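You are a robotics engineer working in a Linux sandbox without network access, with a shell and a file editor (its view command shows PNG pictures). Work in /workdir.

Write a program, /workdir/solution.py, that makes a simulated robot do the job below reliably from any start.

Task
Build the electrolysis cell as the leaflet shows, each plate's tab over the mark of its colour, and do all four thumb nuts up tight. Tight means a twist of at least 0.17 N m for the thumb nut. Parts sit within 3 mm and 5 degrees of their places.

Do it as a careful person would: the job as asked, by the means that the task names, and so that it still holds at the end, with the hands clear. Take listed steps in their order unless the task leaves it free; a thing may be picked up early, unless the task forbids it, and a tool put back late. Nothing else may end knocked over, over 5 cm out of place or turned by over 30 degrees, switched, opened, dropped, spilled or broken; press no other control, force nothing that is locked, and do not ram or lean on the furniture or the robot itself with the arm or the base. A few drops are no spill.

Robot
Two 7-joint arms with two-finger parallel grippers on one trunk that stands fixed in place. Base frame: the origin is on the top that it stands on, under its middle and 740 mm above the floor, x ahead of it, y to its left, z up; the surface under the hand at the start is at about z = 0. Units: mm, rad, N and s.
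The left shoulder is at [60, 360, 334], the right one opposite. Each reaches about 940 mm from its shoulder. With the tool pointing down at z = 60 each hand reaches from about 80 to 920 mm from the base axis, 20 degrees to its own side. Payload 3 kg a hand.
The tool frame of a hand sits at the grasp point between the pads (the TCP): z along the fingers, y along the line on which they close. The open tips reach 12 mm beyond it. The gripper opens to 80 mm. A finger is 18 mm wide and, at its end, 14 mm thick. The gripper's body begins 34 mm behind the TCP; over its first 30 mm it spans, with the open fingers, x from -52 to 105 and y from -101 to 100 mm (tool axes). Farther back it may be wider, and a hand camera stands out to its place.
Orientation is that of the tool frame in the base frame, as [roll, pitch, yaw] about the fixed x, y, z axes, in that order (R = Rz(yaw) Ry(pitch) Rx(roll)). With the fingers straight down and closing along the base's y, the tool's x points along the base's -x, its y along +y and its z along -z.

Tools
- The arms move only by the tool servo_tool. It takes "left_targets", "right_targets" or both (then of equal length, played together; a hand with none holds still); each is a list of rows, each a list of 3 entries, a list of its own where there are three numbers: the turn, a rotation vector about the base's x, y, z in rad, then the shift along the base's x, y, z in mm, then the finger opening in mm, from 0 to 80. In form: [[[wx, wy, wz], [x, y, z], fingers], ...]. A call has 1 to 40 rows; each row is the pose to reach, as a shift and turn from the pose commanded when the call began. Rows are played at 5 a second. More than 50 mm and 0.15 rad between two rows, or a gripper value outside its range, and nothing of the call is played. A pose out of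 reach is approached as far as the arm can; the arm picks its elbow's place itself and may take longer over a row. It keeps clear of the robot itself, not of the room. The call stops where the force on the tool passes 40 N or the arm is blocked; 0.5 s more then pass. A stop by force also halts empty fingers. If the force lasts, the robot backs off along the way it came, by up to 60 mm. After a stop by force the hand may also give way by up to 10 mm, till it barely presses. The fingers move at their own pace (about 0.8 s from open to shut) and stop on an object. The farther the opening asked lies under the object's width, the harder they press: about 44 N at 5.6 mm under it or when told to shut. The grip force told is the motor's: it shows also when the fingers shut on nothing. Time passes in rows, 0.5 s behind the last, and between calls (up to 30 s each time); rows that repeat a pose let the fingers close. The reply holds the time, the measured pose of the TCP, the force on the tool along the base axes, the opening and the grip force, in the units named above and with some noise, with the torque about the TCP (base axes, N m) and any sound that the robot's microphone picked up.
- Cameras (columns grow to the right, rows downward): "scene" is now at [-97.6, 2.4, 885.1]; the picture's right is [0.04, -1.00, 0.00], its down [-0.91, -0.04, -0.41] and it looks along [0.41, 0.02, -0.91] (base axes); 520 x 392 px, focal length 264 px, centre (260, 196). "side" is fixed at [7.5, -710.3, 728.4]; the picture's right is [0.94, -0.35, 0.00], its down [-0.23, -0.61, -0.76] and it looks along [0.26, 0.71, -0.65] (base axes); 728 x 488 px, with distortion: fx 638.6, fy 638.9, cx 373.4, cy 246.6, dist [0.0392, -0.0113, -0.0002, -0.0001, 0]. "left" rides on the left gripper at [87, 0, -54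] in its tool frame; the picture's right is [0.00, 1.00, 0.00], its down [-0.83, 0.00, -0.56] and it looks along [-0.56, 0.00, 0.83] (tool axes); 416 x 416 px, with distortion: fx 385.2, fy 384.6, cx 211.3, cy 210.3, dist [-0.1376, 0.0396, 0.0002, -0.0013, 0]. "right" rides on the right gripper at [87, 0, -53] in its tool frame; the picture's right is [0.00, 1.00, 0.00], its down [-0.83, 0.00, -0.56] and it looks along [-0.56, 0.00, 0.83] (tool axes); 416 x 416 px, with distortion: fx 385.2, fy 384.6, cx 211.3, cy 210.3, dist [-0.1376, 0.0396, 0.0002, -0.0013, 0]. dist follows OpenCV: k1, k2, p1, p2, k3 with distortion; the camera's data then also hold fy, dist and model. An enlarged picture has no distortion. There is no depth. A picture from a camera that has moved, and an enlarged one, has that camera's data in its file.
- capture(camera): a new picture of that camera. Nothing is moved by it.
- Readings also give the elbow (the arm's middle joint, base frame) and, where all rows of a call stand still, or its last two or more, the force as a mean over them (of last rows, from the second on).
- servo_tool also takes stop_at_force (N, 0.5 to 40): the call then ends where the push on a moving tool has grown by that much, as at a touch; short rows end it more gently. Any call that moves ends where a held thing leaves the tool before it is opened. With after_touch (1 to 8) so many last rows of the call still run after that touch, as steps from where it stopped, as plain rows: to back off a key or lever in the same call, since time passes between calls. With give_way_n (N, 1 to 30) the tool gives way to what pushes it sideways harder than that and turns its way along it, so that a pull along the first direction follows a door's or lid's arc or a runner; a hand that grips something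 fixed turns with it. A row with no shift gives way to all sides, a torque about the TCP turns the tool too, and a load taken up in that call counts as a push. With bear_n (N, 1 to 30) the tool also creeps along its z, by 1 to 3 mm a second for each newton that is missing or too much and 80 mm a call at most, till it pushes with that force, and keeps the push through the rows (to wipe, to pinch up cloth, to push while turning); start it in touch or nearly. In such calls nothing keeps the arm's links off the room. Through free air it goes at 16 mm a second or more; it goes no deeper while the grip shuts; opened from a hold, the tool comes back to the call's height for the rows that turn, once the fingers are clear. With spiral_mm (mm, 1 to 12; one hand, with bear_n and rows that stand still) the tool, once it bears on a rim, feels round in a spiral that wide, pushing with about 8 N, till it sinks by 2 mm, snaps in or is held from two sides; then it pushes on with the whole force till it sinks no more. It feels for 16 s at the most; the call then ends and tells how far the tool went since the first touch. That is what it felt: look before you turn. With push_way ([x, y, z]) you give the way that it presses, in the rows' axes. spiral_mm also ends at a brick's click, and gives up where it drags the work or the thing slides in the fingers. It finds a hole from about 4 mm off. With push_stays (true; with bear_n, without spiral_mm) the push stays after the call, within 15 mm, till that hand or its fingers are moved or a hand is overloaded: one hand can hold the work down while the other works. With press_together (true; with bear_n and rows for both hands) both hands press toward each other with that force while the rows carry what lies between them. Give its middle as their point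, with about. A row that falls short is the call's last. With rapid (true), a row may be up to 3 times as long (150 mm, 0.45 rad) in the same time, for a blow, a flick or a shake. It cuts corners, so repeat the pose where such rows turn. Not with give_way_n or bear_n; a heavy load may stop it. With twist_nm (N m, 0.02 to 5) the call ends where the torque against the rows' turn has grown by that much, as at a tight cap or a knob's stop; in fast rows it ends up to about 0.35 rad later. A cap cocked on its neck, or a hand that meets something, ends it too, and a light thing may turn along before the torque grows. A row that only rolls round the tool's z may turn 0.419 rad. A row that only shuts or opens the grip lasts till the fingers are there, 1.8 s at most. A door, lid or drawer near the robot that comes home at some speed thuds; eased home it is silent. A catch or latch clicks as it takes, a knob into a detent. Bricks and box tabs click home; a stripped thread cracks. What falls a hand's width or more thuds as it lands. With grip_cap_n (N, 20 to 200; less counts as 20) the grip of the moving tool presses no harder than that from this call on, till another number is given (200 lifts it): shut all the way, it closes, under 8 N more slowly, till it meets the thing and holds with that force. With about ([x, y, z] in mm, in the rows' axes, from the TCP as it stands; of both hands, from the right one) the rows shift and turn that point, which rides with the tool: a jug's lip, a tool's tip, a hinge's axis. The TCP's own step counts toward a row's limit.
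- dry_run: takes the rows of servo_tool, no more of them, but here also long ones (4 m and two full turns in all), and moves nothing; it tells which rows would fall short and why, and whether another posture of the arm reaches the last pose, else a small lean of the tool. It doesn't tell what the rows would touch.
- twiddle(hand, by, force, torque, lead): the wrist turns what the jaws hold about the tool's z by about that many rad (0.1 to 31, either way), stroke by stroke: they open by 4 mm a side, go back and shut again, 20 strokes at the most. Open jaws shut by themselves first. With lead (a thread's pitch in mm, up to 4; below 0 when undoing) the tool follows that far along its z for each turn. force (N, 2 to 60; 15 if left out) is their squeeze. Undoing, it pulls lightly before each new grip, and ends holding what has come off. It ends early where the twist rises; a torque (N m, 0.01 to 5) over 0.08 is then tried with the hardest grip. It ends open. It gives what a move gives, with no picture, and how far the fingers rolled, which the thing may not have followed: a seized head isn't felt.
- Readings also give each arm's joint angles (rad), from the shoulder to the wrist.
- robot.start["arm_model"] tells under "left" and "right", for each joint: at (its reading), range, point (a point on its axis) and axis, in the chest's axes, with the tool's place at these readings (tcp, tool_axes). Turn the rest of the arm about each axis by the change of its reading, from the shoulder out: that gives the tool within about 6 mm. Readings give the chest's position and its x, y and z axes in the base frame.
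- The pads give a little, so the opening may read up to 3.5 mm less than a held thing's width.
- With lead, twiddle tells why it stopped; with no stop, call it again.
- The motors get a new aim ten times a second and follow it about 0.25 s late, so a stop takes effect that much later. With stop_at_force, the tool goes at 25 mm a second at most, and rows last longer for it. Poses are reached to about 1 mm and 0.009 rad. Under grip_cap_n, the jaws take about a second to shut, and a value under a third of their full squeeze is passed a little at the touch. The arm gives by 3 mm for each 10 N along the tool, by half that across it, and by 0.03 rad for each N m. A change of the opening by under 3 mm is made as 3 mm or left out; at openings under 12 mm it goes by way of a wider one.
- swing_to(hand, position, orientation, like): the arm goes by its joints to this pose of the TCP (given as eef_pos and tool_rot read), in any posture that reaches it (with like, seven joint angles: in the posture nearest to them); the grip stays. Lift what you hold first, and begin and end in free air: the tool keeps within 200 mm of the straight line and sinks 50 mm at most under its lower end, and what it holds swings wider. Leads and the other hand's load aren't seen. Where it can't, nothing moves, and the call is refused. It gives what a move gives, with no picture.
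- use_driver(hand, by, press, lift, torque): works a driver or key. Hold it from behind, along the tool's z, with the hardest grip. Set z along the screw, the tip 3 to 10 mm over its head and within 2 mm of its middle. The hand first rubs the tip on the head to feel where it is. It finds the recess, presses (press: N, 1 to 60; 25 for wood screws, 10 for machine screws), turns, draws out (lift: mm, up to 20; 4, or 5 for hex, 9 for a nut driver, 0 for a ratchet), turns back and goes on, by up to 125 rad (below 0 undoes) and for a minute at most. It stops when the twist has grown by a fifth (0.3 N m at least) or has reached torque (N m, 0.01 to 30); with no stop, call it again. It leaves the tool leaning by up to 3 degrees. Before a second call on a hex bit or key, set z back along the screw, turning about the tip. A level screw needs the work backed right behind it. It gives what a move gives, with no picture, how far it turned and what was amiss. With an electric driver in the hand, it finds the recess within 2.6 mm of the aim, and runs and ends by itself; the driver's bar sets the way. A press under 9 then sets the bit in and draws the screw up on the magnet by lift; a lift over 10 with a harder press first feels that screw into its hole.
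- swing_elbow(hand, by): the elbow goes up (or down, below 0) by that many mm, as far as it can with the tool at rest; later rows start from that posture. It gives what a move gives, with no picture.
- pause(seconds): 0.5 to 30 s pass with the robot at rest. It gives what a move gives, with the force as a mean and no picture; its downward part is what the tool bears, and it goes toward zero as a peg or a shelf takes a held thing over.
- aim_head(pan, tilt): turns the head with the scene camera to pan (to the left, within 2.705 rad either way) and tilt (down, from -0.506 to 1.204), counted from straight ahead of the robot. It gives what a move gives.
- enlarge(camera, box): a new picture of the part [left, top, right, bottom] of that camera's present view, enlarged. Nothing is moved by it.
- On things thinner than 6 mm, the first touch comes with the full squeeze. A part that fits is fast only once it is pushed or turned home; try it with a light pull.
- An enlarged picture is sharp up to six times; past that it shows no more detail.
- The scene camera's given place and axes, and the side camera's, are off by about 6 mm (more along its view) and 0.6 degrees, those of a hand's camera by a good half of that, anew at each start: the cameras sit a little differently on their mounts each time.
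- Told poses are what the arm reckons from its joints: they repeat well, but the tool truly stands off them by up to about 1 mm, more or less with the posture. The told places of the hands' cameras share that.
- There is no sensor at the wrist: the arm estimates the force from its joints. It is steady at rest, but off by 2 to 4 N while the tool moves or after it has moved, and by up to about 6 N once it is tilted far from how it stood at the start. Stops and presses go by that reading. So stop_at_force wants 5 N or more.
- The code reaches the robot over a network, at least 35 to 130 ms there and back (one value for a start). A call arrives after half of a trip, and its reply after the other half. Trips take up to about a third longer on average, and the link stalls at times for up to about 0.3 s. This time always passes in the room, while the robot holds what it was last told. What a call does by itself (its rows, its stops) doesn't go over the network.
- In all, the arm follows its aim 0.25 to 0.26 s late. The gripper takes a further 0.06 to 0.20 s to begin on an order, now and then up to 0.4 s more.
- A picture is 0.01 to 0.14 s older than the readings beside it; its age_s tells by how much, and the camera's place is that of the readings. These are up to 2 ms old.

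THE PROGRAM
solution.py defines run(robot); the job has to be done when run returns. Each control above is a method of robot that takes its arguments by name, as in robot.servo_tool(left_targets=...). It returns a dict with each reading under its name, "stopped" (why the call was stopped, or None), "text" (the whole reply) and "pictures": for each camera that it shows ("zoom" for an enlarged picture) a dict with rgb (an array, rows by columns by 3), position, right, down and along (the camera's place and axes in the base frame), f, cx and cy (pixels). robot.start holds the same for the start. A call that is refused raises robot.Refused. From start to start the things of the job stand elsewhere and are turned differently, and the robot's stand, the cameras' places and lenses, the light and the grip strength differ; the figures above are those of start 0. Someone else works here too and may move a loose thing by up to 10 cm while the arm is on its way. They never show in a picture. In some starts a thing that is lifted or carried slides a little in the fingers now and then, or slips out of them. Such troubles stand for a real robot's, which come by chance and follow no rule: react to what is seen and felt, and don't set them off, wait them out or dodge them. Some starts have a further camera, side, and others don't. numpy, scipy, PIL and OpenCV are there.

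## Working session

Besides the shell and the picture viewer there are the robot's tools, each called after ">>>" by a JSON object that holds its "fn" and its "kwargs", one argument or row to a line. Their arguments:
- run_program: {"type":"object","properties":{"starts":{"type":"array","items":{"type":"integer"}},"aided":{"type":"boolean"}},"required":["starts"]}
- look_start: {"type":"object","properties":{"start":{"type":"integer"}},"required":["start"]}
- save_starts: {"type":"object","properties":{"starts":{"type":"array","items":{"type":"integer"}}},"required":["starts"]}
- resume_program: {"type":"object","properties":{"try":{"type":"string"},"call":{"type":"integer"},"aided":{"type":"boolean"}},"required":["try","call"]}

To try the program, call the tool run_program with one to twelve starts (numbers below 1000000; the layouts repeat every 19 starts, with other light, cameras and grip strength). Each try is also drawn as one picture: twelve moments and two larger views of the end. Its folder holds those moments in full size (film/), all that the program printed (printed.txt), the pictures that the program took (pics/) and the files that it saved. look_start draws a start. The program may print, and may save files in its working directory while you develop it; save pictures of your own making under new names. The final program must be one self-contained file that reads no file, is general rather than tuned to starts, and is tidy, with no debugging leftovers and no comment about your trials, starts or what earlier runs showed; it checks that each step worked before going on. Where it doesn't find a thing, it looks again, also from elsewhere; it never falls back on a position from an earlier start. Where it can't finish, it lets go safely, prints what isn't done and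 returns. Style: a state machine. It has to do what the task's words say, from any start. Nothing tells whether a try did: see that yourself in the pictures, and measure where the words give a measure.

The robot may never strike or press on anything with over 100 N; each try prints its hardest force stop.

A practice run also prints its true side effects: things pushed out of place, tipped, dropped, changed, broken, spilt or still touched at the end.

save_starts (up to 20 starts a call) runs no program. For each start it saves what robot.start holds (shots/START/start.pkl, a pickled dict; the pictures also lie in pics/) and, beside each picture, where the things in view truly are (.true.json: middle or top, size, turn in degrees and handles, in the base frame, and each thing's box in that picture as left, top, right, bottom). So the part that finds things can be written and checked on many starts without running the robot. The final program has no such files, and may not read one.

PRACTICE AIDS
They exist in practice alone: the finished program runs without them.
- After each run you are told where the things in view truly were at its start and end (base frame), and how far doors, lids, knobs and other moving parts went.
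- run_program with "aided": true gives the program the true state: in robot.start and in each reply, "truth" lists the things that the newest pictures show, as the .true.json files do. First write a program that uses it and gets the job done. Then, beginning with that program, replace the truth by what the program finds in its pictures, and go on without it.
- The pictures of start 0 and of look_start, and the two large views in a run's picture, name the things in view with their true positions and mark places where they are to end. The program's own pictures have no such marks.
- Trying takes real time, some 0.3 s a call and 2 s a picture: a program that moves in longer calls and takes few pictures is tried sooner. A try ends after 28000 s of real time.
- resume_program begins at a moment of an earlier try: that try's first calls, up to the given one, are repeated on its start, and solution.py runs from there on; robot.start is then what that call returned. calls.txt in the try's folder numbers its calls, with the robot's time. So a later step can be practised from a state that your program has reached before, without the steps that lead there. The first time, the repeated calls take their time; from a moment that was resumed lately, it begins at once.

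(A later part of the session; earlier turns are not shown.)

```bash
cd /workdir/dev; cat m2_arms.py m3_shapes.py
```

```text
class Arms:
    """The robot's controls, in terms of poses."""

    def __init__(self, robot, room):
        self.robot, self.room, self.reading = robot, room, robot.start
        self.opening = {hand: 80.0 for hand in HANDS}
        self.aim = {hand: self.tool(hand) for hand in HANDS}

    def call(self, control, **arguments):
        try:
            reply = getattr(self.robot, control)(**arguments)
        except self.robot.Refused as refusal:
            raise Refusal(f"{control} was refused: {refusal}") from refusal
        if "left_eef_pos" in reply:
            self.reading = reply
        return reply

    def tool(self, hand):
        T = pose(self.reading[f"{hand}_eef_pos"])
        T[:3, :3] = Rotation.from_euler("xyz", self.reading[f"{hand}_tool_rot"]).as_matrix()
        return T

    def joints(self, hand):
        return np.array(self.reading[f"{hand}_joint angles"], float)

    def width(self, hand):
        return self.reading[f"{hand}_gripper_width"]

    def squeezing(self, hand):
        """Whether the fingers are shut on something."""
        return self.width(hand) > self.opening[hand] + 4

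    def drive(self, hand, control, goal, arguments):
        """Calls a control that moves the hand, and keeps track of the pose that the arm is told to hold."""
        reply = self.call(control, **arguments)
        tool, stopped = self.tool(hand), reply["stopped"]
        arrived = goal is not None and stopped is None and apart(tool, goal)[0] < 2.5
        self.aim[hand] = between(goal, tool, 0.3) if arrived else tool
        if "left the tool" in (stopped or ""):
            raise Trouble("the part slipped out of the fingers")
        return stopped

    def play(self, hand, rows, goal=None, **options):
        """Plays rows that lead to the goal; tells why they were stopped, or None."""
        return self.drive(hand, "servo_tool", goal, {f"{hand}_targets": rows, **options})

    def rows(self, hand, goal, step=45.0):
        """The rows of a straight move from the present pose."""
        tool = self.aim[hand]
        shift, turn = goal[:3, 3] - tool[:3, 3], turn_of(goal @ inverse(tool))
        count = min(38, max(1, math.ceil(np.linalg.norm(shift) / step), math.ceil(np.linalg.norm(turn) / 0.14)))
        return [[(turn * n / count).tolist(), (shift * n / count).tolist(), self.opening[hand]]
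                for n in range(1, count + 1)]

    def still(self, hand, count):
        return [[[0, 0, 0], [0, 0, 0], self.opening[hand]]] * count

    def slide(self, hand, goal, step=45.0, **options):
        """Moves straight toward the goal; tells what stopped the move, or None."""
        return self.play(hand, self.rows(hand, goal, step), goal, **options)

    def move(self, hand, goal, step=45.0, **options):
        """Moves straight to the goal through what should be free air."""
        stopped = self.slide(hand, goal, step, **options)
        if stopped:
            raise Trouble(f"the {hand} hand did not get where it should: {stopped}")
        if apart(self.tool(hand), goal)[0] > 6:
            raise HeldBack(f"the {hand} hand fell short")

    def settle(self, hand, goal, tolerance):
        """Corrects the tool's pose until it is that near the goal, as far as the arm allows."""
        for _ in range(4):
            distance, angle = apart(self.tool(hand), goal)
            if distance < tolerance and angle < tolerance / 50:
                break
            self.move(hand, goal)

    def roll(self, hand, angle, sink=0.0, step=0.4, **options):
        """Turns the upright tool clockwise, as seen from above, and lowers it meanwhile."""
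        count = math.ceil(abs(angle) / step)
        rows = [[[0, 0, -angle * n / count], [0, 0, -sink * n / count], self.opening[hand]] for n in range(1, count + 1)]
        stopped = self.play(hand, rows, moved(self.aim[hand] @ flat(0, 0, 0, angle), (0, 0, -sink)), **options)
        if stopped:
            raise Trouble(f"the {hand} wrist was stopped in its turn: {stopped}")

    def fingers(self, hand, opening, **options):
        self.opening[hand] = float(np.clip(opening, 0, 80))
        self.play(hand, self.still(hand, 1), self.aim[hand], **options)

    def swing(self, hand, q):
        T = tool_poses(hand, q)[0]
        stopped = self.drive(hand, "swing_to", None, dict(
            hand=hand, position=T[:3, 3].tolist(), orientation=euler_of(T), like=q.tolist()))
        if stopped:
            raise Trouble(f"the {hand} arm was stopped on its way: {stopped}")

    def travel(self, hand, q):
        """Brings the arm to a posture through free air."""
        goal, barred = tool_poses(hand, q)[0], []
        distance, angle = apart(self.tool(hand), goal)
        path = follow(hand, self.joints(hand), goal) if distance < 200 and angle < 0.8 else None
        if path is not None and abs(path[-1] - q).max() < 0.25:
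            if self.room.way_clear(hand, np.r_[[self.joints(hand)], path], self.joints(OTHER[hand])):
                return self.move(hand, goal)
        while len(barred) < 5:
            for stop in self.room.route(hand, self.joints(hand), q, self.joints(OTHER[hand]), barred):
                try:
                    self.swing(hand, stop)
                except Refusal:
                    barred.append((self.joints(hand), stop))
                    break
            else:
                return
        raise Trouble(f"the {hand} arm finds no way")

    def rise(self, hand, height=130.0):
        """Lifts the tool out of whatever it is among, toward that height."""
        missing = height - self.tool(hand)[2, 3]
        if missing > 40:
            self.slide(hand, moved(self.tool(hand), (0, 0, 35)), step=12)
            missing -= 35
        q = self.room.above(hand, self.joints(hand), missing) if missing > 10 else None
        if q is not None:
            self.slide(hand, tool_poses(hand, q)[0], step=30)

    def park(self, hands=HANDS):
        for hand in hands:
            if apart(self.tool(hand), tool_poses(hand, PARKED)[0])[0] > 15:
                self.rise(hand)
                self.travel(hand, PARKED)

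    def engage(self, hand, q):
        """Brings one arm to a posture, with the other one out of its way."""
        self.park([OTHER[hand]])
        self.travel(hand, q)

    def retreat(self, reach, distance):
        """Draws the tool back the way it came, and on upward."""
        hand, high = reach.hand, tool_poses(reach.hand, reach.high)[0]
        self.move(hand, moved(self.aim[hand], -distance * reach.way), step=12)
        if apart(self.tool(hand), high)[1] < 0.3:
            self.slide(hand, high, step=30)
        else:
            self.rise(hand, high[2, 3])


# ---------------------------------------------------------------- what the things look like

PLAIN, RED, YELLOW, BLUE, DARK, TINT = range(6)


@dataclass
class Box:
    pose: np.ndarray
    half: np.ndarray

    def at(self, T):
        return Box(T @ self.pose, self.half)

    def grown(self, margin):
        return Box(self.pose, self.half + margin)

    def corners(self):
        return carry(self.pose, np.array(list(itertools.product((-1, 1), repeat=3))) * self.half)

    def wires(self):
        """Points along the twelve edges."""
        lines = []
        for axis, a, b in itertools.product(range(3), (-1, 1), (-1, 1)):
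            steps = np.linspace(-1, 1, 2 + int(self.half[axis] / 1.5))
            lines.append(np.roll(np.c_[steps, a + 0 * steps, b + 0 * steps], axis, 1))
        return carry(self.pose, np.concatenate(lines) * self.half)


def box(x, y, z):
    """The box over these three ranges."""
    ranges = np.array([x, y, z], float)
    return Box(pose(ranges.mean(1)), abs(ranges[:, 1] - ranges[:, 0]) / 2)


def crossings(starts, ways, solid):
    """Where lines enter and leave a box, in units of their ways."""
    starts = (starts - solid.pose[:3, 3]) @ solid.pose[:3, :3]
    ways = ways @ solid.pose[:3, :3] + 1e-9
    a, b = (-solid.half - starts) / ways, (solid.half - starts) / ways
    return np.minimum(a, b).max(-1), np.maximum(a, b).min(-1)


def hidden(eye, points, boxes):
    """Which points lie behind one of the boxes."""
    behind = np.zeros(len(points), bool)
    for solid in boxes:
        enter, leave = crossings(eye, points - eye, solid)
        behind |= (enter < leave) & (enter < 1) & (leave > 0)
    return behind


@dataclass
class Hold:
    """A portion of a part that the fingers can close on along its y."""
    solid: Box
    bite: float                 # how far the fingertips reach past its top
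    offsets: tuple = (0,)       # the places along its x
    cost: float = 0.0


ALONG_THE_SIDES = (0, -8, 8, -17, 17, -27, 27)


class Shape:
    """A thing's edges, colours, bulk and holds in its own frame."""

    def __init__(self, name, turns=2, squeeze=30, fixture=False):
        self.name, self.turns, self.squeeze, self.fixture = name, turns, squeeze, fixture
        self.holds = []
        self.boxes, self.covers = [], []    # its bulk, and what of it hides its own edges
        self.rims = np.zeros((0, 7))    # x, y, lowest z, highest z, outward x, outward y, colour
        self.posts = np.zeros((0, 8))   # a point on a cylinder's axis, the axis, radius, colour
        self.spots = np.zeros((0, 4))   # a point and its colour; a negative one is absent there

    def rim(self, xy, outward, z, colour):
        count = len(xy)
        rows = np.c_[xy, np.tile(z, (count, 1)), np.broadcast_to(outward, (count, 2)), np.full(count, colour)]
        self.rims = np.r_[self.rims, rows]

    def spot(self, xs, ys, z, colour):
        self.spots = np.r_[self.spots, [(x, y, z, colour) for x in xs for y in ys]]

    def slab(self, x, y, z, colour=PLAIN, spacing=4.5, solid=True):
        corners = np.array([(x[0], y[0]), (x[1], y[0]), (x[1], y[1]), (x[0], y[1])], float)
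        for a, b in zip(corners, np.roll(corners, -1, 0)):
            length = np.linalg.norm(b - a)
            along = (b - a) / length
            steps = np.linspace(2, length - 2, max(1, round(length / spacing)))
            self.rim(a + steps[:, None] * along, (along[1], -along[0]), z, colour)
        if solid:
            self.boxes.append(box(x, y, z))

    def circle(self, x, y, radius, z, colour=PLAIN, count=12, hole=True):
        angles = np.arange(count) * math.tau / count
        ring = np.c_[np.cos(angles), np.sin(angles)]
        self.rim((x, y) + radius * ring, -ring if hole else ring, z, colour)

    def ring_of_spots(self, radius, z, colour, count=8):
        for angle in np.arange(count) * math.tau / count:
            self.spot([radius * math.cos(angle)], [radius * math.sin(angle)], z, colour)

    def post(self, a, b, radius, count, colour=PLAIN):
        axis = np.subtract(b, a) / math.dist(a, b)
        self.posts = np.r_[self.posts, [(*p, *axis, radius, colour) for p in np.linspace(a, b, count)]]

    def with_parts(self, things, outlined):
        """This shape with things that lie level on it; only those of the outlined shapes add their edges."""
        whole = copy.deepcopy(self)
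        for part, seat in ((thing.shape, thing.pose) for thing in things):
            whole.covers += [solid.grown(-0.5) for solid in part.bulk(seat)]
            if part in outlined:
                R, shift, rims, posts = seat[:3, :3], seat[:3, 3], part.rims, part.posts
                whole.rims = np.r_[whole.rims, np.c_[rims[:, :2] @ R[:2, :2].T + shift[:2], rims[:, 2:4] + shift[2],
                                                     rims[:, 4:6] @ R[:2, :2].T, rims[:, 6]]]
                whole.posts = np.r_[whole.posts, np.c_[carry(seat, posts[:, :3]), posts[:, 3:6] @ R.T, posts[:, 6:]]]
        return whole

    def without_colours(self):
        plain = copy.copy(self)
        plain.spots = np.zeros((0, 4))
        return plain

    def squashed(self, shares):
        """This shape as it looks when it is shorter by these shares along its x and y."""
        small = copy.deepcopy(self)
        for points in (small.rims, small.spots):
            points[:, :2] *= 1 - shares
        return small

    @property
    def half(self):
        """The half sizes of its main body."""
        return abs(self.boxes[0].corners()).max(0)

    def bulk(self, T):
        return [solid.at(T) for solid in self.boxes]

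    def edges(self, eye):
        """The edges that show from the eye: points, tangents, outward ways, colours and weights."""
        rims, posts = self.rims, self.posts
        near, far = (rims[:, 3], rims[:, 2]) if eye[2] > 0 else (rims[:, 2], rims[:, 3])
        sight = eye - np.c_[rims[:, :2], near]
        facing = (sight[:, :2] * rims[:, 4:6]).sum(1)
        crease = facing * abs(near - far) > 0.007 * (sight ** 2).sum(1)
        outward = np.c_[rims[:, 4:6], 0 * near]
        tangent = np.cross((0, 0, 1), outward)
        side = np.cross(posts[:, 3:6], eye - posts[:, :3])
        side /= np.linalg.norm(side, axis=1, keepdims=True)
        groups = [(np.c_[rims[:, :2], np.where(facing > 0, far, near)], tangent, outward, rims[:, 6], 1 + 0 * near),
                  (np.c_[rims[:, :2], near][crease], tangent[crease], outward[crease],
                   np.full(crease.sum(), PLAIN), np.full(crease.sum(), 0.4))]
        groups += [(posts[:, :3] + s * posts[:, 6:7] * side, posts[:, 3:6], s * side, posts[:, 7], np.ones(len(posts)))
                   for s in (-1, 1)]
        columns = [np.concatenate(column) for column in zip(*groups)]
        shown = ~hidden(eye, columns[0], self.covers)
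        return [column[shown] for column in columns]


PIN_X, ROD_X, ROD_Y = 37.0, 26.0, 40.0
PLATE_TOP, STACK_FOOT, PIN_TOP, ROD_TOP, NUT_SEAT = 12.0, 30.0, 60.0, 80.0, 79.5
RODS = [(ROD_X, ROD_Y), (-ROD_X, -ROD_Y), (ROD_X, -ROD_Y), (-ROD_X, ROD_Y)]
SLOTS = [(-95, -65), (0, -75), (95, -75), (-95, 75), (0, 75)]


def sheet_shape(name, thickness, colour=PLAIN, tab=None):
    shape, z = Shape(name, 1 if tab else 2, squeeze=20), (-thickness / 2, thickness / 2)
    shape.slab((-46, 46), (-28, 28), z, colour)
    shape.holds.append(Hold(shape.boxes[0], 10, ALONG_THE_SIDES))
    for x in (-PIN_X, PIN_X):
        shape.circle(x, 0, 3.6, (z[1], z[1]), count=8)
    if colour != PLAIN:
        shape.spot((-40, -27, 27, 40), (-22, -10, 10, 22), z[1], colour)
        shape.spot((-13, 0, 13), (-23.5, 23.5), z[1], colour)
    if tab:
        shape.slab((46, 70), (-8, 8), z, tab, spacing=3)
        shape.spot((50, 54, 58, 62, 66), (-4, 0, 4), z[1], tab)
        shape.spot((38, 50, 58, 66, 77), (-15, 15), z[1], -tab)
        shape.spot((-20, 0, 20, 40, 77), (0,), z[1], -tab)
        shape.ring_of_spots(12, z[1], -YELLOW)
    return shape


def gasket_shape():
    shape = sheet_shape("gasket", 3, RED)
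    shape.circle(0, 0, 19, (-1.5, 1.5), RED, count=28)
    shape.ring_of_spots(12, 1.5, -RED)
    shape.spot((-54, 54), (-20, 0, 20), 1.5, -RED)
    shape.spot((-30, 0, 30), (-35, 35), 1.5, -RED)
    wall = box((-9, 9), (17, 46), (-1.5, 1.5))      # between its window and its end
    shape.holds += [Hold(wall.at(flat(0, 0, 0, s * math.pi / 2)), 6.5, cost=1.5) for s in (-1, 1)]
    return shape


def membrane_shape():
    shape = sheet_shape("membrane frame", 4)
    shape.circle(0, 0, 19, (1.2, 1.2), YELLOW, count=28, hole=False)
    for radius, colour in ((7, YELLOW), (15, YELLOW), (24, -YELLOW)):
        shape.ring_of_spots(radius, 2, colour)
    return shape


def block_shape():
    shape = Shape("top block")
    shape.slab((-46, 46), (-28, 28), (-9, 9))
    shape.holds.append(Hold(shape.boxes[0], 16, ALONG_THE_SIDES))
    for s in (-1, 1):
        shape.circle(s * PIN_X, 0, 3.6, (9, 9), count=8)
        shape.post((s * 52, s * 17, 0), (s * 59, s * 17, 0), 3.0, 4)
        shape.boxes.append(box((s * 46, s * 61), (s * 13, s * 21), (-4, 4)))
    shape.spot((-40, -20, 0, 20, 40), (-21, 0, 21), 9, TINT)
    shape.spot((-40, -20, 0, 20, 40), (-37, 37), 0, -TINT)
    shape.spot((-55, 55), (-17, 0, 17), 0, -TINT)
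    return shape


def bar_shape():
    shape = Shape("clamp bar")
    shape.slab((-50, 50), (-8, 8), (-4, 4), BLUE, spacing=3.5)
    faces = box((-50, 50), (-4, 4), (-8, 8)).at(pose(turn=(math.pi / 2, 0, 0)))
    shape.holds += [Hold(shape.boxes[0], 7, ALONG_THE_SIDES), Hold(faces, 5, cost=1.0)]
    for x in (-ROD_Y, ROD_Y):
        shape.circle(x, 0, 3.6, (4, 4), count=8)
    shape.spot((-46, -32, -20, -7, 7, 20, 32, 46), (-4.5, 4.5), 4, BLUE)
    shape.spot((-42, -21, 0, 21, 42), (-17, 17), 0, -BLUE)
    shape.spot((-59, 59), (-3, 3), 0, -BLUE)
    return shape


def nut_shape():
    """A knurled wheel on a collar."""
    shape = Shape("thumb nut", turns=0)
    shape.circle(0, 0, 11.9, (-2.5, 7.5), YELLOW, count=32, hole=False)
    shape.circle(0, 0, 6.5, (-7.5, -7.5), YELLOW, count=12, hole=False)
    shape.circle(0, 0, 3.2, (7.5, 7.5), count=12)
    shape.post((0, 0, -1), (0, 0, 6), 12.1, 3, YELLOW)
    shape.post((0, 0, -6), (0, 0, -4), 6.5, 2, YELLOW)
    shape.ring_of_spots(7.5, 5, YELLOW)
    shape.ring_of_spots(19, 2, -YELLOW)
    for yaw in np.arange(4) * math.pi / 4:
        shape.boxes += [box((-r, r), (-0.41 * r, 0.41 * r), z).at(flat(0, 0, 0, yaw))
                        for r, z in ((11, (-2.5, 7.5)), (6, (-7.5, -2.5)))]
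    shape.covers = [solid.grown(-0.4) for solid in shape.boxes[::2]]
    across = box((-5, 5), (-12, 12), (-2.5, 7.5))
    shape.holds = [Hold(across.at(flat(0, 0, 0, n * math.pi / 12)), 12.5) for n in range(12)]
    return shape


def cell_shape():
    shape = Shape("cell base", turns=1, fixture=True)
    shape.slab((-79.3, 79.3), (-59.3, 59.3), (0, PLATE_TOP), spacing=12)
    for x, colour in (((53.15, 76.85), BLUE), ((-76.85, -53.15), RED)):
        shape.slab(x, (-12.85, 36.85), (12.2, 12.2), colour, spacing=2.5, solid=False)
        shape.spot(np.linspace(*x, 5)[1:-1], (-8, 0, 8, 16), 12.2, colour)
        shape.spot(np.linspace(*x, 5)[1:-1], (-21, 45), 12.2, -colour)
    shape.covers = [box((-46, 46), (-28, 28), (PLATE_TOP, STACK_FOOT))]
    shape.boxes += shape.covers
    for s in (-1, 1):
        shape.boxes.append(box((s * 46, s * 61), (s * 13, s * 21), (17, 25)))
        shape.boxes.append(box((s * PIN_X - 2.5, s * PIN_X + 2.5), (-2.5, 2.5), (STACK_FOOT, PIN_TOP)))
    for x, y in RODS:
        shape.post((x, y, 20), (x, y, 68), 2.9, 8)
        shape.post((x, y, 73.5), (x, y, 78.5), 2.9, 4)
        shape.circle(x, y, 2.4, (ROD_TOP, ROD_TOP), count=10, hole=False)
        shape.boxes.append(box((x - 2.7, x + 2.7), (y - 2.7, y + 2.7), (PLATE_TOP, ROD_TOP)))
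    return shape


def tray_shape(name, half_x, half_y):
    shape = Shape(name, turns=1, fixture=True)
    shape.slab((-half_x, half_x), (-half_y, half_y), (0, 4), spacing=8)
    for inset, colour in ((8, TINT), (-10, -TINT)):
        x, y = half_x - inset, half_y - inset
        shape.spot(np.linspace(-x, x, 7), (-y, y), 4, colour)
        shape.spot((-x, x), np.linspace(-y, y, 7), 4, colour)
    return shape


def sheet_tray_shape():
    shape = tray_shape("sheet tray", 135, 135)
    for (x, y), side in itertools.product(SLOTS, (-27.5, 27.5)):
        shape.slab((x - 20, x + 20), (y + side - 3, y + side + 3), (4, 18), spacing=8)
    return shape


def bar_tray_shape():
    shape = tray_shape("bar tray", 80, 110)
    for x in (-52, -8):
        shape.slab((x - 3, x + 3), (-60, 60), (4, 14), spacing=8)
    shape.boxes += [box((53.5, 58.5), (y - 2.5, y + 2.5), (4, 16)) for y in (-75, -25, 25, 75)]
    return shape


def leaflet_shape():
    """The leaning board: its frame lies on the middle of its foot, with x toward the wall."""
    shape = Shape("leaflet", turns=1, fixture=True)
    side, slope = LEAFLET_WIDTH / 2, math.atan2(LEAFLET_HEIGHT, LEAFLET_LEAN)
    shape.post((0, 5 - side, 2), (0, side - 5, 2), 0, 30)
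    for y in (-side, side):
        shape.post((4, y, 7), (LEAFLET_LEAN - 4, y, LEAFLET_HEIGHT - 3), 0, 20)
    board = box((0, math.hypot(LEAFLET_LEAN, LEAFLET_HEIGHT)), (-side, side), (-2, 2))
    shape.boxes = [board.at(pose(turn=(0, -slope, 0)))]
    return shape


GASKET, MEMBRANE, BLOCK, BAR, NUT = gasket_shape(), membrane_shape(), block_shape(), bar_shape(), nut_shape()
ANODE, CATHODE = sheet_shape("anode plate", 3, DARK, RED), sheet_shape("cathode plate", 3, tab=BLUE)
CELL, SHEET_TRAY, BAR_TRAY, LEAFLET = cell_shape(), sheet_tray_shape(), bar_tray_shape(), leaflet_shape()
```

```bash
cd /workdir/dev; cat m4_sight.py
```

```text
# ---------------------------------------------------------------- seeing

WAYS = 8
UNKNOWN = 0.4
FREE = (50, 50, 20, 0.6, 0.6, 0.6)
STANDING = (50, 50, 4, 0.004, 0.004, 0.6)
LEVEL = (50, 50, 0.1, 0.001, 0.001, 0.6)
SQUASH = 0.06       # how much narrower a gasket may be between the fingers


def ramp(value, low, high):
    return np.clip((value - low) / (high - low), 0, 1)


def colours(rgb):
    """How well each pixel fits each colour, in the order PLAIN, RED, YELLOW, BLUE, DARK, TINT."""
    light = np.log(np.maximum(rgb, 0) + 10)
    a, b = light[..., 0] - light[..., 1], light[..., 1] - light[..., 2]
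    return np.stack([0 * a, ramp(a - 0.4 * np.maximum(b, 0), 0.2, 0.5), ramp(b - abs(a), 0.06, 0.26),
                     ramp(-a - b, 0.4, 0.8), ramp(-light.max(-1), -4.4, -3.95), ramp(-a - b, -0.01, 0.11)], -1)


class Camera:
    """What is learnt about a camera: how it sits on its mount, and how it shows the table's grey."""

    def __init__(self):
        self.mount, self.grey = np.eye(4), None


def told_pose(picture):
    T = pose(picture["position"])
    T[:3, :3] = Rotation.from_matrix(np.array([picture[axis] for axis in ("right", "down", "along")]).T).as_matrix()
    return T


class View:
    """Pictures from one place, joined into one without distortion or colour cast."""

    def __init__(self, camera, pictures, blocks=(), focal=None, told=None):
        first = pictures[0]
        self.camera, self.blocks, self.focal = camera, list(blocks), focal or first["f"]
        self.told = told_pose(first) if told is None else told
        spans = [(np.array([(0, 0), p["rgb"].shape[1::-1]]) - (p["cx"], p["cy"])) * self.focal / p["f"] for p in pictures]
        margin = 10 if "dist" in first else 0
        self.centre = margin - np.min(spans, (0, 1)) - 0.5
        size = tuple(int(n) for n in np.max(spans, (0, 1)) + self.centre + margin + 1)
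        wanted = np.array([[self.focal, 0, self.centre[0]], [0, self.focal, self.centre[1]], [0, 0, 1]])
        total, weights = 0, 0
        for p in pictures:
            lens = np.array([[p["f"], 0, p["cx"] - 0.5], [0, p.get("fy", p["f"]), p["cy"] - 0.5], [0, 0, 1]])
            u, v = cv2.initUndistortRectifyMap(lens, np.array(p.get("dist", np.zeros(5)), float), None, wanted,
                                               size, cv2.CV_32FC1)
            rows, columns = p["rgb"].shape[:2]
            weight = np.clip(np.minimum.reduce([u, v, columns - 1 - u, rows - 1 - v]), 0, 40)[..., None]
            total += weight * cv2.remap(p["rgb"].astype(np.float32), u, v, cv2.INTER_CUBIC, None, cv2.BORDER_REPLICATE)
            weights += weight
        self.known = np.pad(weights[1:-1, 1:-1, 0] > 1.5, 1)
        rgb = cv2.GaussianBlur(total / np.maximum(weights, 1e-3), (0, 0), 0.6)
        if camera.grey is None:
            pixels = rgb[::3, ::3][self.known[::3, ::3]]
            camera.grey = np.median(pixels[pixels.sum(1) > np.percentile(pixels.sum(1), 40)], 0)
        self.rgb = rgb * np.float32(160 / camera.grey)
        self.grain = 0.8 + float(np.median(np.linalg.norm(self.rgb[2::3, ::3] - self.rgb[:-2:3, ::3], axis=2)))
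        self.layers = {}

    @property
    def pose(self):
        return self.told @ self.camera.mount

    @property
    def eye(self):
        return self.pose[:3, 3]

    def without(self, blocks):
        """The same view, blind where these boxes are."""
        view = copy.copy(self)
        view.blocks, view.layers = self.blocks + list(blocks), {}
        return view

    def project(self, points):
        T = self.pose
        seen = (points - T[:3, 3]) @ T[:3, :3]
        return seen[..., :2] / np.maximum(seen[..., 2:], 1.0) * self.focal + self.centre

    def shows(self, points, blocks=()):
        column, row = np.round(self.project(points)).astype(int).T
        rows, columns = self.known.shape
        inside = self.known[np.clip(row, 0, rows - 1), np.clip(column, 0, columns - 1)]
        return inside & ~hidden(self.eye, points, self.blocks + list(blocks))

    def maps(self, shrink):
        """The picture, shrunk, as layers: edges by their way, then colours, then their absence."""
        if shrink not in self.layers:
            rows, columns = np.array(self.known.shape) // shrink
            small, known = (cv2.resize(np.float32(image[:rows * shrink, :columns * shrink]), (columns, rows),
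                                       interpolation=cv2.INTER_AREA) for image in (self.rgb, self.known))
            light = np.log(np.maximum(small, 0) + 25)
            dx, dy = cv2.Sobel(light, -1, 1, 0, scale=0.125), cv2.Sobel(light, -1, 0, 1, scale=0.125)
            straight, slanted = (cv2.GaussianBlur(t.sum(2), (0, 0), 0.7) for t in (dx * dx - dy * dy, 2 * dx * dy))
            layers = []
            for angle in np.arange(WAYS) * math.tau / WAYS:
                edge = np.sqrt(np.maximum(0, straight * math.cos(angle) + slanted * math.sin(angle) -
                                          0.5 * np.hypot(straight, slanted)))
                layers.append(edge / (edge + 0.015))
            tints = list(np.moveaxis(colours(small), -1, 0))
            layers = np.array(layers + tints + [1 - tint for tint in tints], np.float32)
            pixels = (np.stack(np.meshgrid(range(columns), range(rows)), -1) + 0.5) * shrink - 0.5
            far = carry(self.pose, 2000 * np.dstack([(pixels - self.centre) / self.focal, np.ones((rows, columns))]))
            blind = (known < 1) | hidden(self.eye, far.reshape(-1, 3), self.blocks).reshape(rows, columns)
            blind[[0, -1]] = blind[:, [0, -1]] = True
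            layers[:, cv2.dilate(np.uint8(blind), None) > 0] = UNKNOWN
            self.layers[shrink] = layers
        return self.layers[shrink]


def grid(centre, reach, step):
    """Points on a level grid around the centre."""
    reach = np.broadcast_to(reach, 2)
    x, y = np.meshgrid(*(np.arange(-(r // step), r // step + 1) * step for r in reach))
    return np.c_[x.ravel(), y.ravel(), np.zeros(x.size)] + centre


def scan(shape, view, turned, places, cell=2.5):
    """How well the shape, turned like this, fits the view at each of the places."""
    middle = places.mean(0)
    shrink = max(1, round(cell * view.focal / np.linalg.norm(middle - view.eye)))
    layers = view.maps(shrink)
    R, camera = turned[:3, :3], view.pose
    points, tangents, _, _, weights = shape.edges((view.eye - middle) @ R)
    picked = np.flatnonzero(weights == 1)
    picked = picked[::max(1, len(picked) // 40)]
    points, tangents = points[picked] @ R.T, tangents[picked] @ R.T
    along = view.project(middle + points + tangents) - view.project(middle + points)
    layer = np.round(np.arctan2(along[:, 0], -along[:, 1]) * WAYS / math.pi).astype(int) % WAYS
    colour = shape.spots[:, 3].astype(int)
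    layer = np.r_[layer, WAYS + np.where(colour > 0, colour, TINT + 1 - colour)]
    shares = np.r_[np.full(len(points), 1 / len(points)), np.full(len(colour), 1 / max(1, len(colour)))]
    offsets = np.float32(np.r_[points, shape.spots[:, :3] @ R.T] @ camera[:3, :3])
    origins = np.float32((places - camera[:3, 3]) @ camera[:3, :3])
    scale = np.float32(view.focal / shrink) / np.maximum(origins[:, None, 2] + offsets[:, 2], 1)
    column, row = (np.clip((origins[:, None, k] + offsets[:, k]) * scale + float(view.centre[k] + 0.5) / shrink,
                           0, layers.shape[2 - k] - 1).astype(np.int32) for k in (0, 1))
    return layers[layer, row, column] @ np.float32(shares / shares.sum())


def match(shape, T, view, reach, blocks=()):
    """Finds the shape's edges within reach pixels: points, their normals, offsets, weights, qualities."""
    points, tangents, outward, colour, weights = shape.edges(carry(inverse(T), view.eye))
    shown = view.shows(carry(T, points), blocks)
    if not shown.any():
        return np.zeros((0, 3)), np.zeros((0, 2)), np.zeros(0), np.zeros(0), np.zeros(0)
    points, tangents, outward, colour, weights = (a[shown] for a in (points, tangents, outward, colour, weights))
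    at = view.project(carry(T, points))
    along = view.project(carry(T, points + tangents)) - at
    length = np.linalg.norm(along, axis=1, keepdims=True) + 1e-9
    normal = along[:, ::-1] * (1, -1) / length
    normal *= np.where(((view.project(carry(T, points + outward)) - at) * normal).sum(1) < 0, -1, 1)[:, None]
    steps = np.arange(-2 * math.ceil(reach) - 5, 2 * math.ceil(reach) + 6) / 2
    profile = 0
    for k in (-1, -0.5, 0, 0.5, 1):
        line = at + k * along * np.clip(1.0, 1.2 / length, 3 / length)
        samples = np.float32(line[:, None] + steps[:, None] * normal[:, None])
        profile += cv2.remap(view.rgb, samples[..., 0], samples[..., 1], cv2.INTER_LINEAR) / 5
    step = np.linalg.norm(profile[:, 2:] - profile[:, :-2], axis=2)
    before, here, after = step[:, 3:-5], step[:, 4:-4], step[:, 5:-3]
    tint = np.take_along_axis(colours(profile), colour.astype(int)[:, None, None], 2)[..., 0]
    gate = np.where(colour[:, None] == PLAIN, 1, 0.3 + 0.7 * ramp(tint[:, :-10] - tint[:, 10:], 0, 0.5))
    quality = ((here >= before) & (here > after)) * gate * here ** 2 / (here ** 2 + view.grain ** 2)
    steps = steps[5:-5]
    best = (quality * here ** 0.3 * np.exp(-0.7 * (steps / reach) ** 2)).argmax(1)
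    before, here, after, quality = (a[np.arange(len(best)), best] for a in (before, here, after, quality))
    offset = steps[best] + np.clip(0.25 * (before - after) / np.minimum(before - 2 * here + after, -1e-6), -0.5, 0.5)
    return points, normal, offset, weights, quality


def twist_between(A, B):
    step = inverse(A) @ B
    return np.r_[step[:3, 3], turn_of(step)]


def fit(shape, start, views, slack=FREE, reach=6.0, blocks=(), calibrate=False):
    """The pose near start that lays the shape's edges on those in the views, and how well it does.

    slack: how far it may stray from start, along and about its own axes. With calibrate, the
    camera's place on its mount is fitted too.
    """
    T, camera = start.copy(), views[0].camera
    stiffness = 1 / np.r_[slack, (4, 4, 4, 0.015, 0.015, 0.015)] ** 2
    count = 12 if calibrate else 6
    for share in (1, 0.8, 0.55, 0.35, 0.2, 0.1, 0, 0):
        rows, misses, trusts, spreads = [], [], [], []
        for view in views:
            pixels = max(1.5, share * reach * view.focal / np.linalg.norm(view.eye - T[:3, 3]))
            points, normal, offset, weights, quality = match(shape, T, view, pixels, blocks)
            relative = inverse(view.pose) @ T
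            seen = carry(relative, points)
            pull = np.c_[normal, -(normal * seen[:, :2]).sum(1) / seen[:, 2]] * view.focal / seen[:, 2:]
            own = pull @ relative[:3, :3]
            rows.append(np.c_[own, np.cross(points, own), -pull, -np.cross(seen, pull)][:, :count])
            misses.append(offset)
            trusts.append(weights * quality)
            spreads.append(np.full(len(offset), 0.35 * pixels))
        rows, misses, trusts, spreads = (np.concatenate(a) for a in (rows, misses, trusts, spreads))
        strayed = np.r_[twist_between(start, T), twist_between(np.eye(4), camera.mount)]
        change = np.zeros(count)
        for _ in range(4):
            weighted = rows.T * trusts / (spreads ** 2 + (misses - rows @ change) ** 2) / 3
            change = np.linalg.solve(weighted @ rows + np.diag(stiffness[:count]),
                                     weighted @ misses - (stiffness * strayed)[:count])
        T = T @ pose(change[:3], change[3:6])
        if calibrate:
            camera.mount = camera.mount @ pose(change[6:9], change[9:])
    return T, agreement(shape, T, views, blocks)


def agreement(shape, T, views, blocks=()):
    """From 0 to 1: how well the views bear out the shape's edges and colours at this pose."""
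    edges, spots = np.array([0.0, 12.0]), np.array([1.0, 3.0])
    for view in views:
        _, _, offset, weights, quality = match(shape, T, view, 2.0, blocks)
        edges += (weights * quality / (1 + offset ** 4)).sum(), weights.sum()
        points = carry(T, shape.spots[:, :3])
        shown = view.shows(points, blocks)
        column, row = np.round(view.project(points[shown])).astype(int).T
        colour = shape.spots[shown, 3].astype(int)
        tint = colours(view.rgb[row, column])[np.arange(len(colour)), abs(colour)]
        spots += np.where(colour > 0, tint, 1 - tint).sum(), len(colour)
    return edges[0] / edges[1] * (ramp(spots[0] / spots[1], 0.2, 0.8) if len(shape.spots) else 1)


class NutCloseUp:
    """A view's surroundings of a place, as cues to how a nut lies there: brass, a dark bore, a smooth face."""
    SIZE, SCALE, PLAY = 104, 2.0, 14     # pixels, pixels to a mm, pixels
    RING = np.array([(math.cos(a), math.sin(a), 0) for a in np.arange(24) * math.tau / 24])

    def __init__(self, view, place):
        self.view, self.place = view, place
        self.depth = (place - view.eye) @ view.pose[:3, 2]
        self.zoom = self.SCALE * self.depth / view.focal
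        self.corner = view.project(place) - self.SIZE / 2 / self.zoom
        pixels = np.float32(np.stack(np.meshgrid(range(self.SIZE), range(self.SIZE)), -1) / self.zoom + self.corner)
        rgb = cv2.remap(view.rgb, pixels, None, cv2.INTER_LINEAR)
        shown = view.shows(self.places_at(pixels.reshape(-1, 2))).reshape(self.SIZE, self.SIZE)
        light = np.log(np.maximum(rgb, 0) + 6)
        brass = ramp(light[..., :2].mean(2) - light[..., 2] - 0.5 * abs(light[..., 0] - light[..., 1] - 0.2), 0.25, 0.55)
        brass, light = np.maximum(brass, colours(rgb)[..., YELLOW]), light[..., 1]
        around = cv2.medianBlur(np.uint8(40 * light), 25) / 40
        bore = cv2.morphologyEx(ramp(around - light, 0.1, 0.6), cv2.MORPH_OPEN, np.ones((4, 4)))
        slope = np.hypot(cv2.Sobel(light, -1, 1, 0, scale=0.125), cv2.Sobel(light, -1, 0, 1, scale=0.125))
        cues = (np.maximum(brass, 0.5 * bore) - 0.5, 2 * (bore - 0.3), 0.5 * (0.3 - ramp(slope, 0.015, 0.06)))
        self.cues = np.float32(np.dstack(cues) * shown[..., None])

    def places_at(self, pixels):
        view = self.view
        return carry(view.pose, self.depth * np.c_[(pixels - view.centre) / view.focal, np.ones(len(pixels))])

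    def drawing(self, T):
        """Where the cues should show for a nut at T."""
        def fill(layer, shade, *rings):
            points = np.concatenate([radius * self.RING + (0, 0, z) for radius, z in rings])
            outline = cv2.convexHull(np.int32((self.view.project(carry(T, points)) - self.corner) * self.zoom * 16))
            cv2.fillConvexPoly(layer, outline, shade, cv2.LINE_AA, 4)

        body, bore, face = layers = np.zeros((3, self.SIZE, self.SIZE), np.uint8)
        fill(body, 255, (11.2, -2.5), (11.2, 7.2))
        fill(body, 255, (6.1, -2.5), (6.1, -7.2))
        height = carry(inverse(T), self.view.eye)[2]
        if height > 7.5:
            fill(face, 255, (9.5, 7.5))
            fill(face, 0, (4.7, 7.5))
        if abs(height) > 7.5:
            fill(bore, 255, (2.8, math.copysign(7.5, height)))
        return np.float32(np.dstack(layers)) / 255

    def likeness(self, T):
        return float((self.drawing(T) * self.cues).sum())

    def shifted(self, turned):
        """The nut, turned like this and moved across the view to where it fits best, and its likeness."""
        inner = slice(self.PLAY, -self.PLAY)
        scores = cv2.matchTemplate(self.cues, self.drawing(moved(turned, self.place))[inner, inner], cv2.TM_CCORR)
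        _, best, _, at = cv2.minMaxLoc(scores)
        pixel = self.corner + (np.array([at]) - self.PLAY + self.SIZE / 2) / self.zoom
        return moved(turned, self.places_at(pixel)[0]), best


def nut_pose(view, guess, turns, doubt):
    """The pose and score of the nut near the guess, turned as guessed or about like one of the turns."""
    close_up, slack = NutCloseUp(view, guess[:3, 3]), (doubt, doubt, doubt, 0.03, 0.03, 0.01)
    likeliest = sorted(map(close_up.shifted, turns), key=lambda found: -found[1])[:4]
    starts = [guess] + [moved(T, (T[:3, 3] - view.eye) * k * doubt / close_up.depth) for T, _ in likeliest for k in (-1, 0, 1)]
    T, _ = max((fit(NUT, start, [view], slack, 2.0) for start in starts),
               key=lambda found: close_up.likeness(found[0]) + 600 * found[1])
    return fit(NUT, T, [view], slack, 1.0)


def attitudes(shape):
    """The ways in which a thing may lie: flat first, then leaning."""
    if shape is NUT:
        leans = itertools.product(np.arange(24) * math.tau / 24, (0.35, 0.84, math.pi / 2))
        return [pose(), DOWN] + [flat(0, 0, 0, yaw) @ pose(turn=(lean, 0, 0)) for yaw, lean in leans]
    if shape is BAR:
        turns = [(0, 0.2, 0), (0, -0.2, 0), (0.6, 0, 0), (-0.6, 0, 0), (math.pi / 2, 0, 0)]
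    elif shape.fixture:
        turns = []
    else:
        turns = [(0.42, 0, 0), (-0.42, 0, 0), (0, 0.3, 0), (0, -0.3, 0)]
    return [pose()] + [pose(turn=turn) for turn in turns]


def yaws_of(shape, around, spread, step):
    if not shape.turns:
        return np.array([around])
    count = int(min(spread, math.pi / shape.turns) / step)
    return around + np.arange(-count, count + 1) * step


def locate(shape, views, guess, reach, spread, heights=None):
    """The best pose within reach of the guess, turned from it by no more than spread, and its score."""
    places = np.concatenate([grid((*guess[:2, 3], z), reach, 3.0 if reach < 40 else 4.0)
                             for z in heights or [guess[2, 3]]])
    if shape is NUT:
        scores = sum(scan(shape, view, pose(), places) for view in views)
        return nut_pose(views[0], pose(places[scores.argmax()]), attitudes(shape), 9)
    slack = STANDING if shape.fixture else FREE
    fits = []
    for lean in attitudes(shape):
        yaws = yaws_of(shape, yaw_of(guess), spread, 0.03 if shape.fixture else 0.1)
        turns = [flat(0, 0, 0, yaw) @ lean for yaw in yaws]
        scores = np.array([sum(scan(shape, view, turned, places) for view in views) for turned in turns])
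        turn, place = np.unravel_index(scores.argmax(), scores.shape)
        fits.append(fit(shape, moved(turns[turn], places[place]), views, slack))
    T, _ = max(fits, key=lambda found: found[1] - 0.02 * (1 - found[0][2, 2]) - 0.03 * tilt_of(found[0]))
    return fit(shape, T, views, slack, reach=2.0)


def search(shape, view, places, count, spread=math.pi):
    """Poses and scores of the likeliest things of this shape among the places, the best first."""
    yaws = yaws_of(shape, 0.0, spread, 0.2 if spread > 1 else 0.04)
    strips = np.array_split(places, 1 + len(places) // 2500)
    scores = np.array([np.concatenate([scan(shape, view, flat(0, 0, 0, yaw), strip, 3.5) for strip in strips])
                       for yaw in yaws])
    best, found = scores.max(0), []
    for _ in range(count):
        place = best.argmax()
        found.append(locate(shape, [view], flat(*places[place], yaws[scores[:, place].argmax()]), 12, min(0.3, spread / 4)))
        best[np.linalg.norm(places - places[place], axis=1) < 22] = 0
    found.sort(key=lambda entry: -entry[1])
    return [entry for n, entry in enumerate(found) if all(apart(entry[0], T)[0] > 12 for T, _ in found[:n])]


def best_fit(shape, starts, views, slack, reach, blocks=()):
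    """The best of the fits from several starting poses."""
    T, _ = max((fit(shape, start, views, slack, reach, blocks) for start in starts), key=lambda found: found[1])
    return fit(shape, T, views, slack, 1.0, blocks)


def part_in_fingers(shape, view, tool, held):
    """The pose and score of a part that was at held in the tool's frame, and may have slid since."""
    closing = abs(held[1, :3])
    looks = [shape] + [shape.squashed(SQUASH * closing[:2] ** 2)] * (shape is GASKET)
    slack = (*(3 - 2 * closing), *(0.04 + 0.06 * closing))
    starts = [tool @ pose((x, 0, z)) @ held for x in (-6, -3, 0, 3, 6) for z in (-3, 0, 3)]
    near = max((best_fit(look, starts, [view], slack, 2.5) for look in looks),
               key=lambda found: found[1] - 0.05 * min(4, apart(found[0], tool @ held)[0]))
    return near if near[1] >= 0.3 else max(near, locate(shape, [view], tool @ held, 24, 0.2), key=lambda found: found[1])


def nut_in_fingers(view, tool, held):
    """The same for a nut, which may have turned about the line on which the fingers close."""
    upright = moved(tool, -tool[:3, 3]) @ DOWN
    return nut_pose(view, tool @ held, [upright @ pose(turn=(0, n * math.tau / 60, 0)) for n in range(60)], 2)
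```

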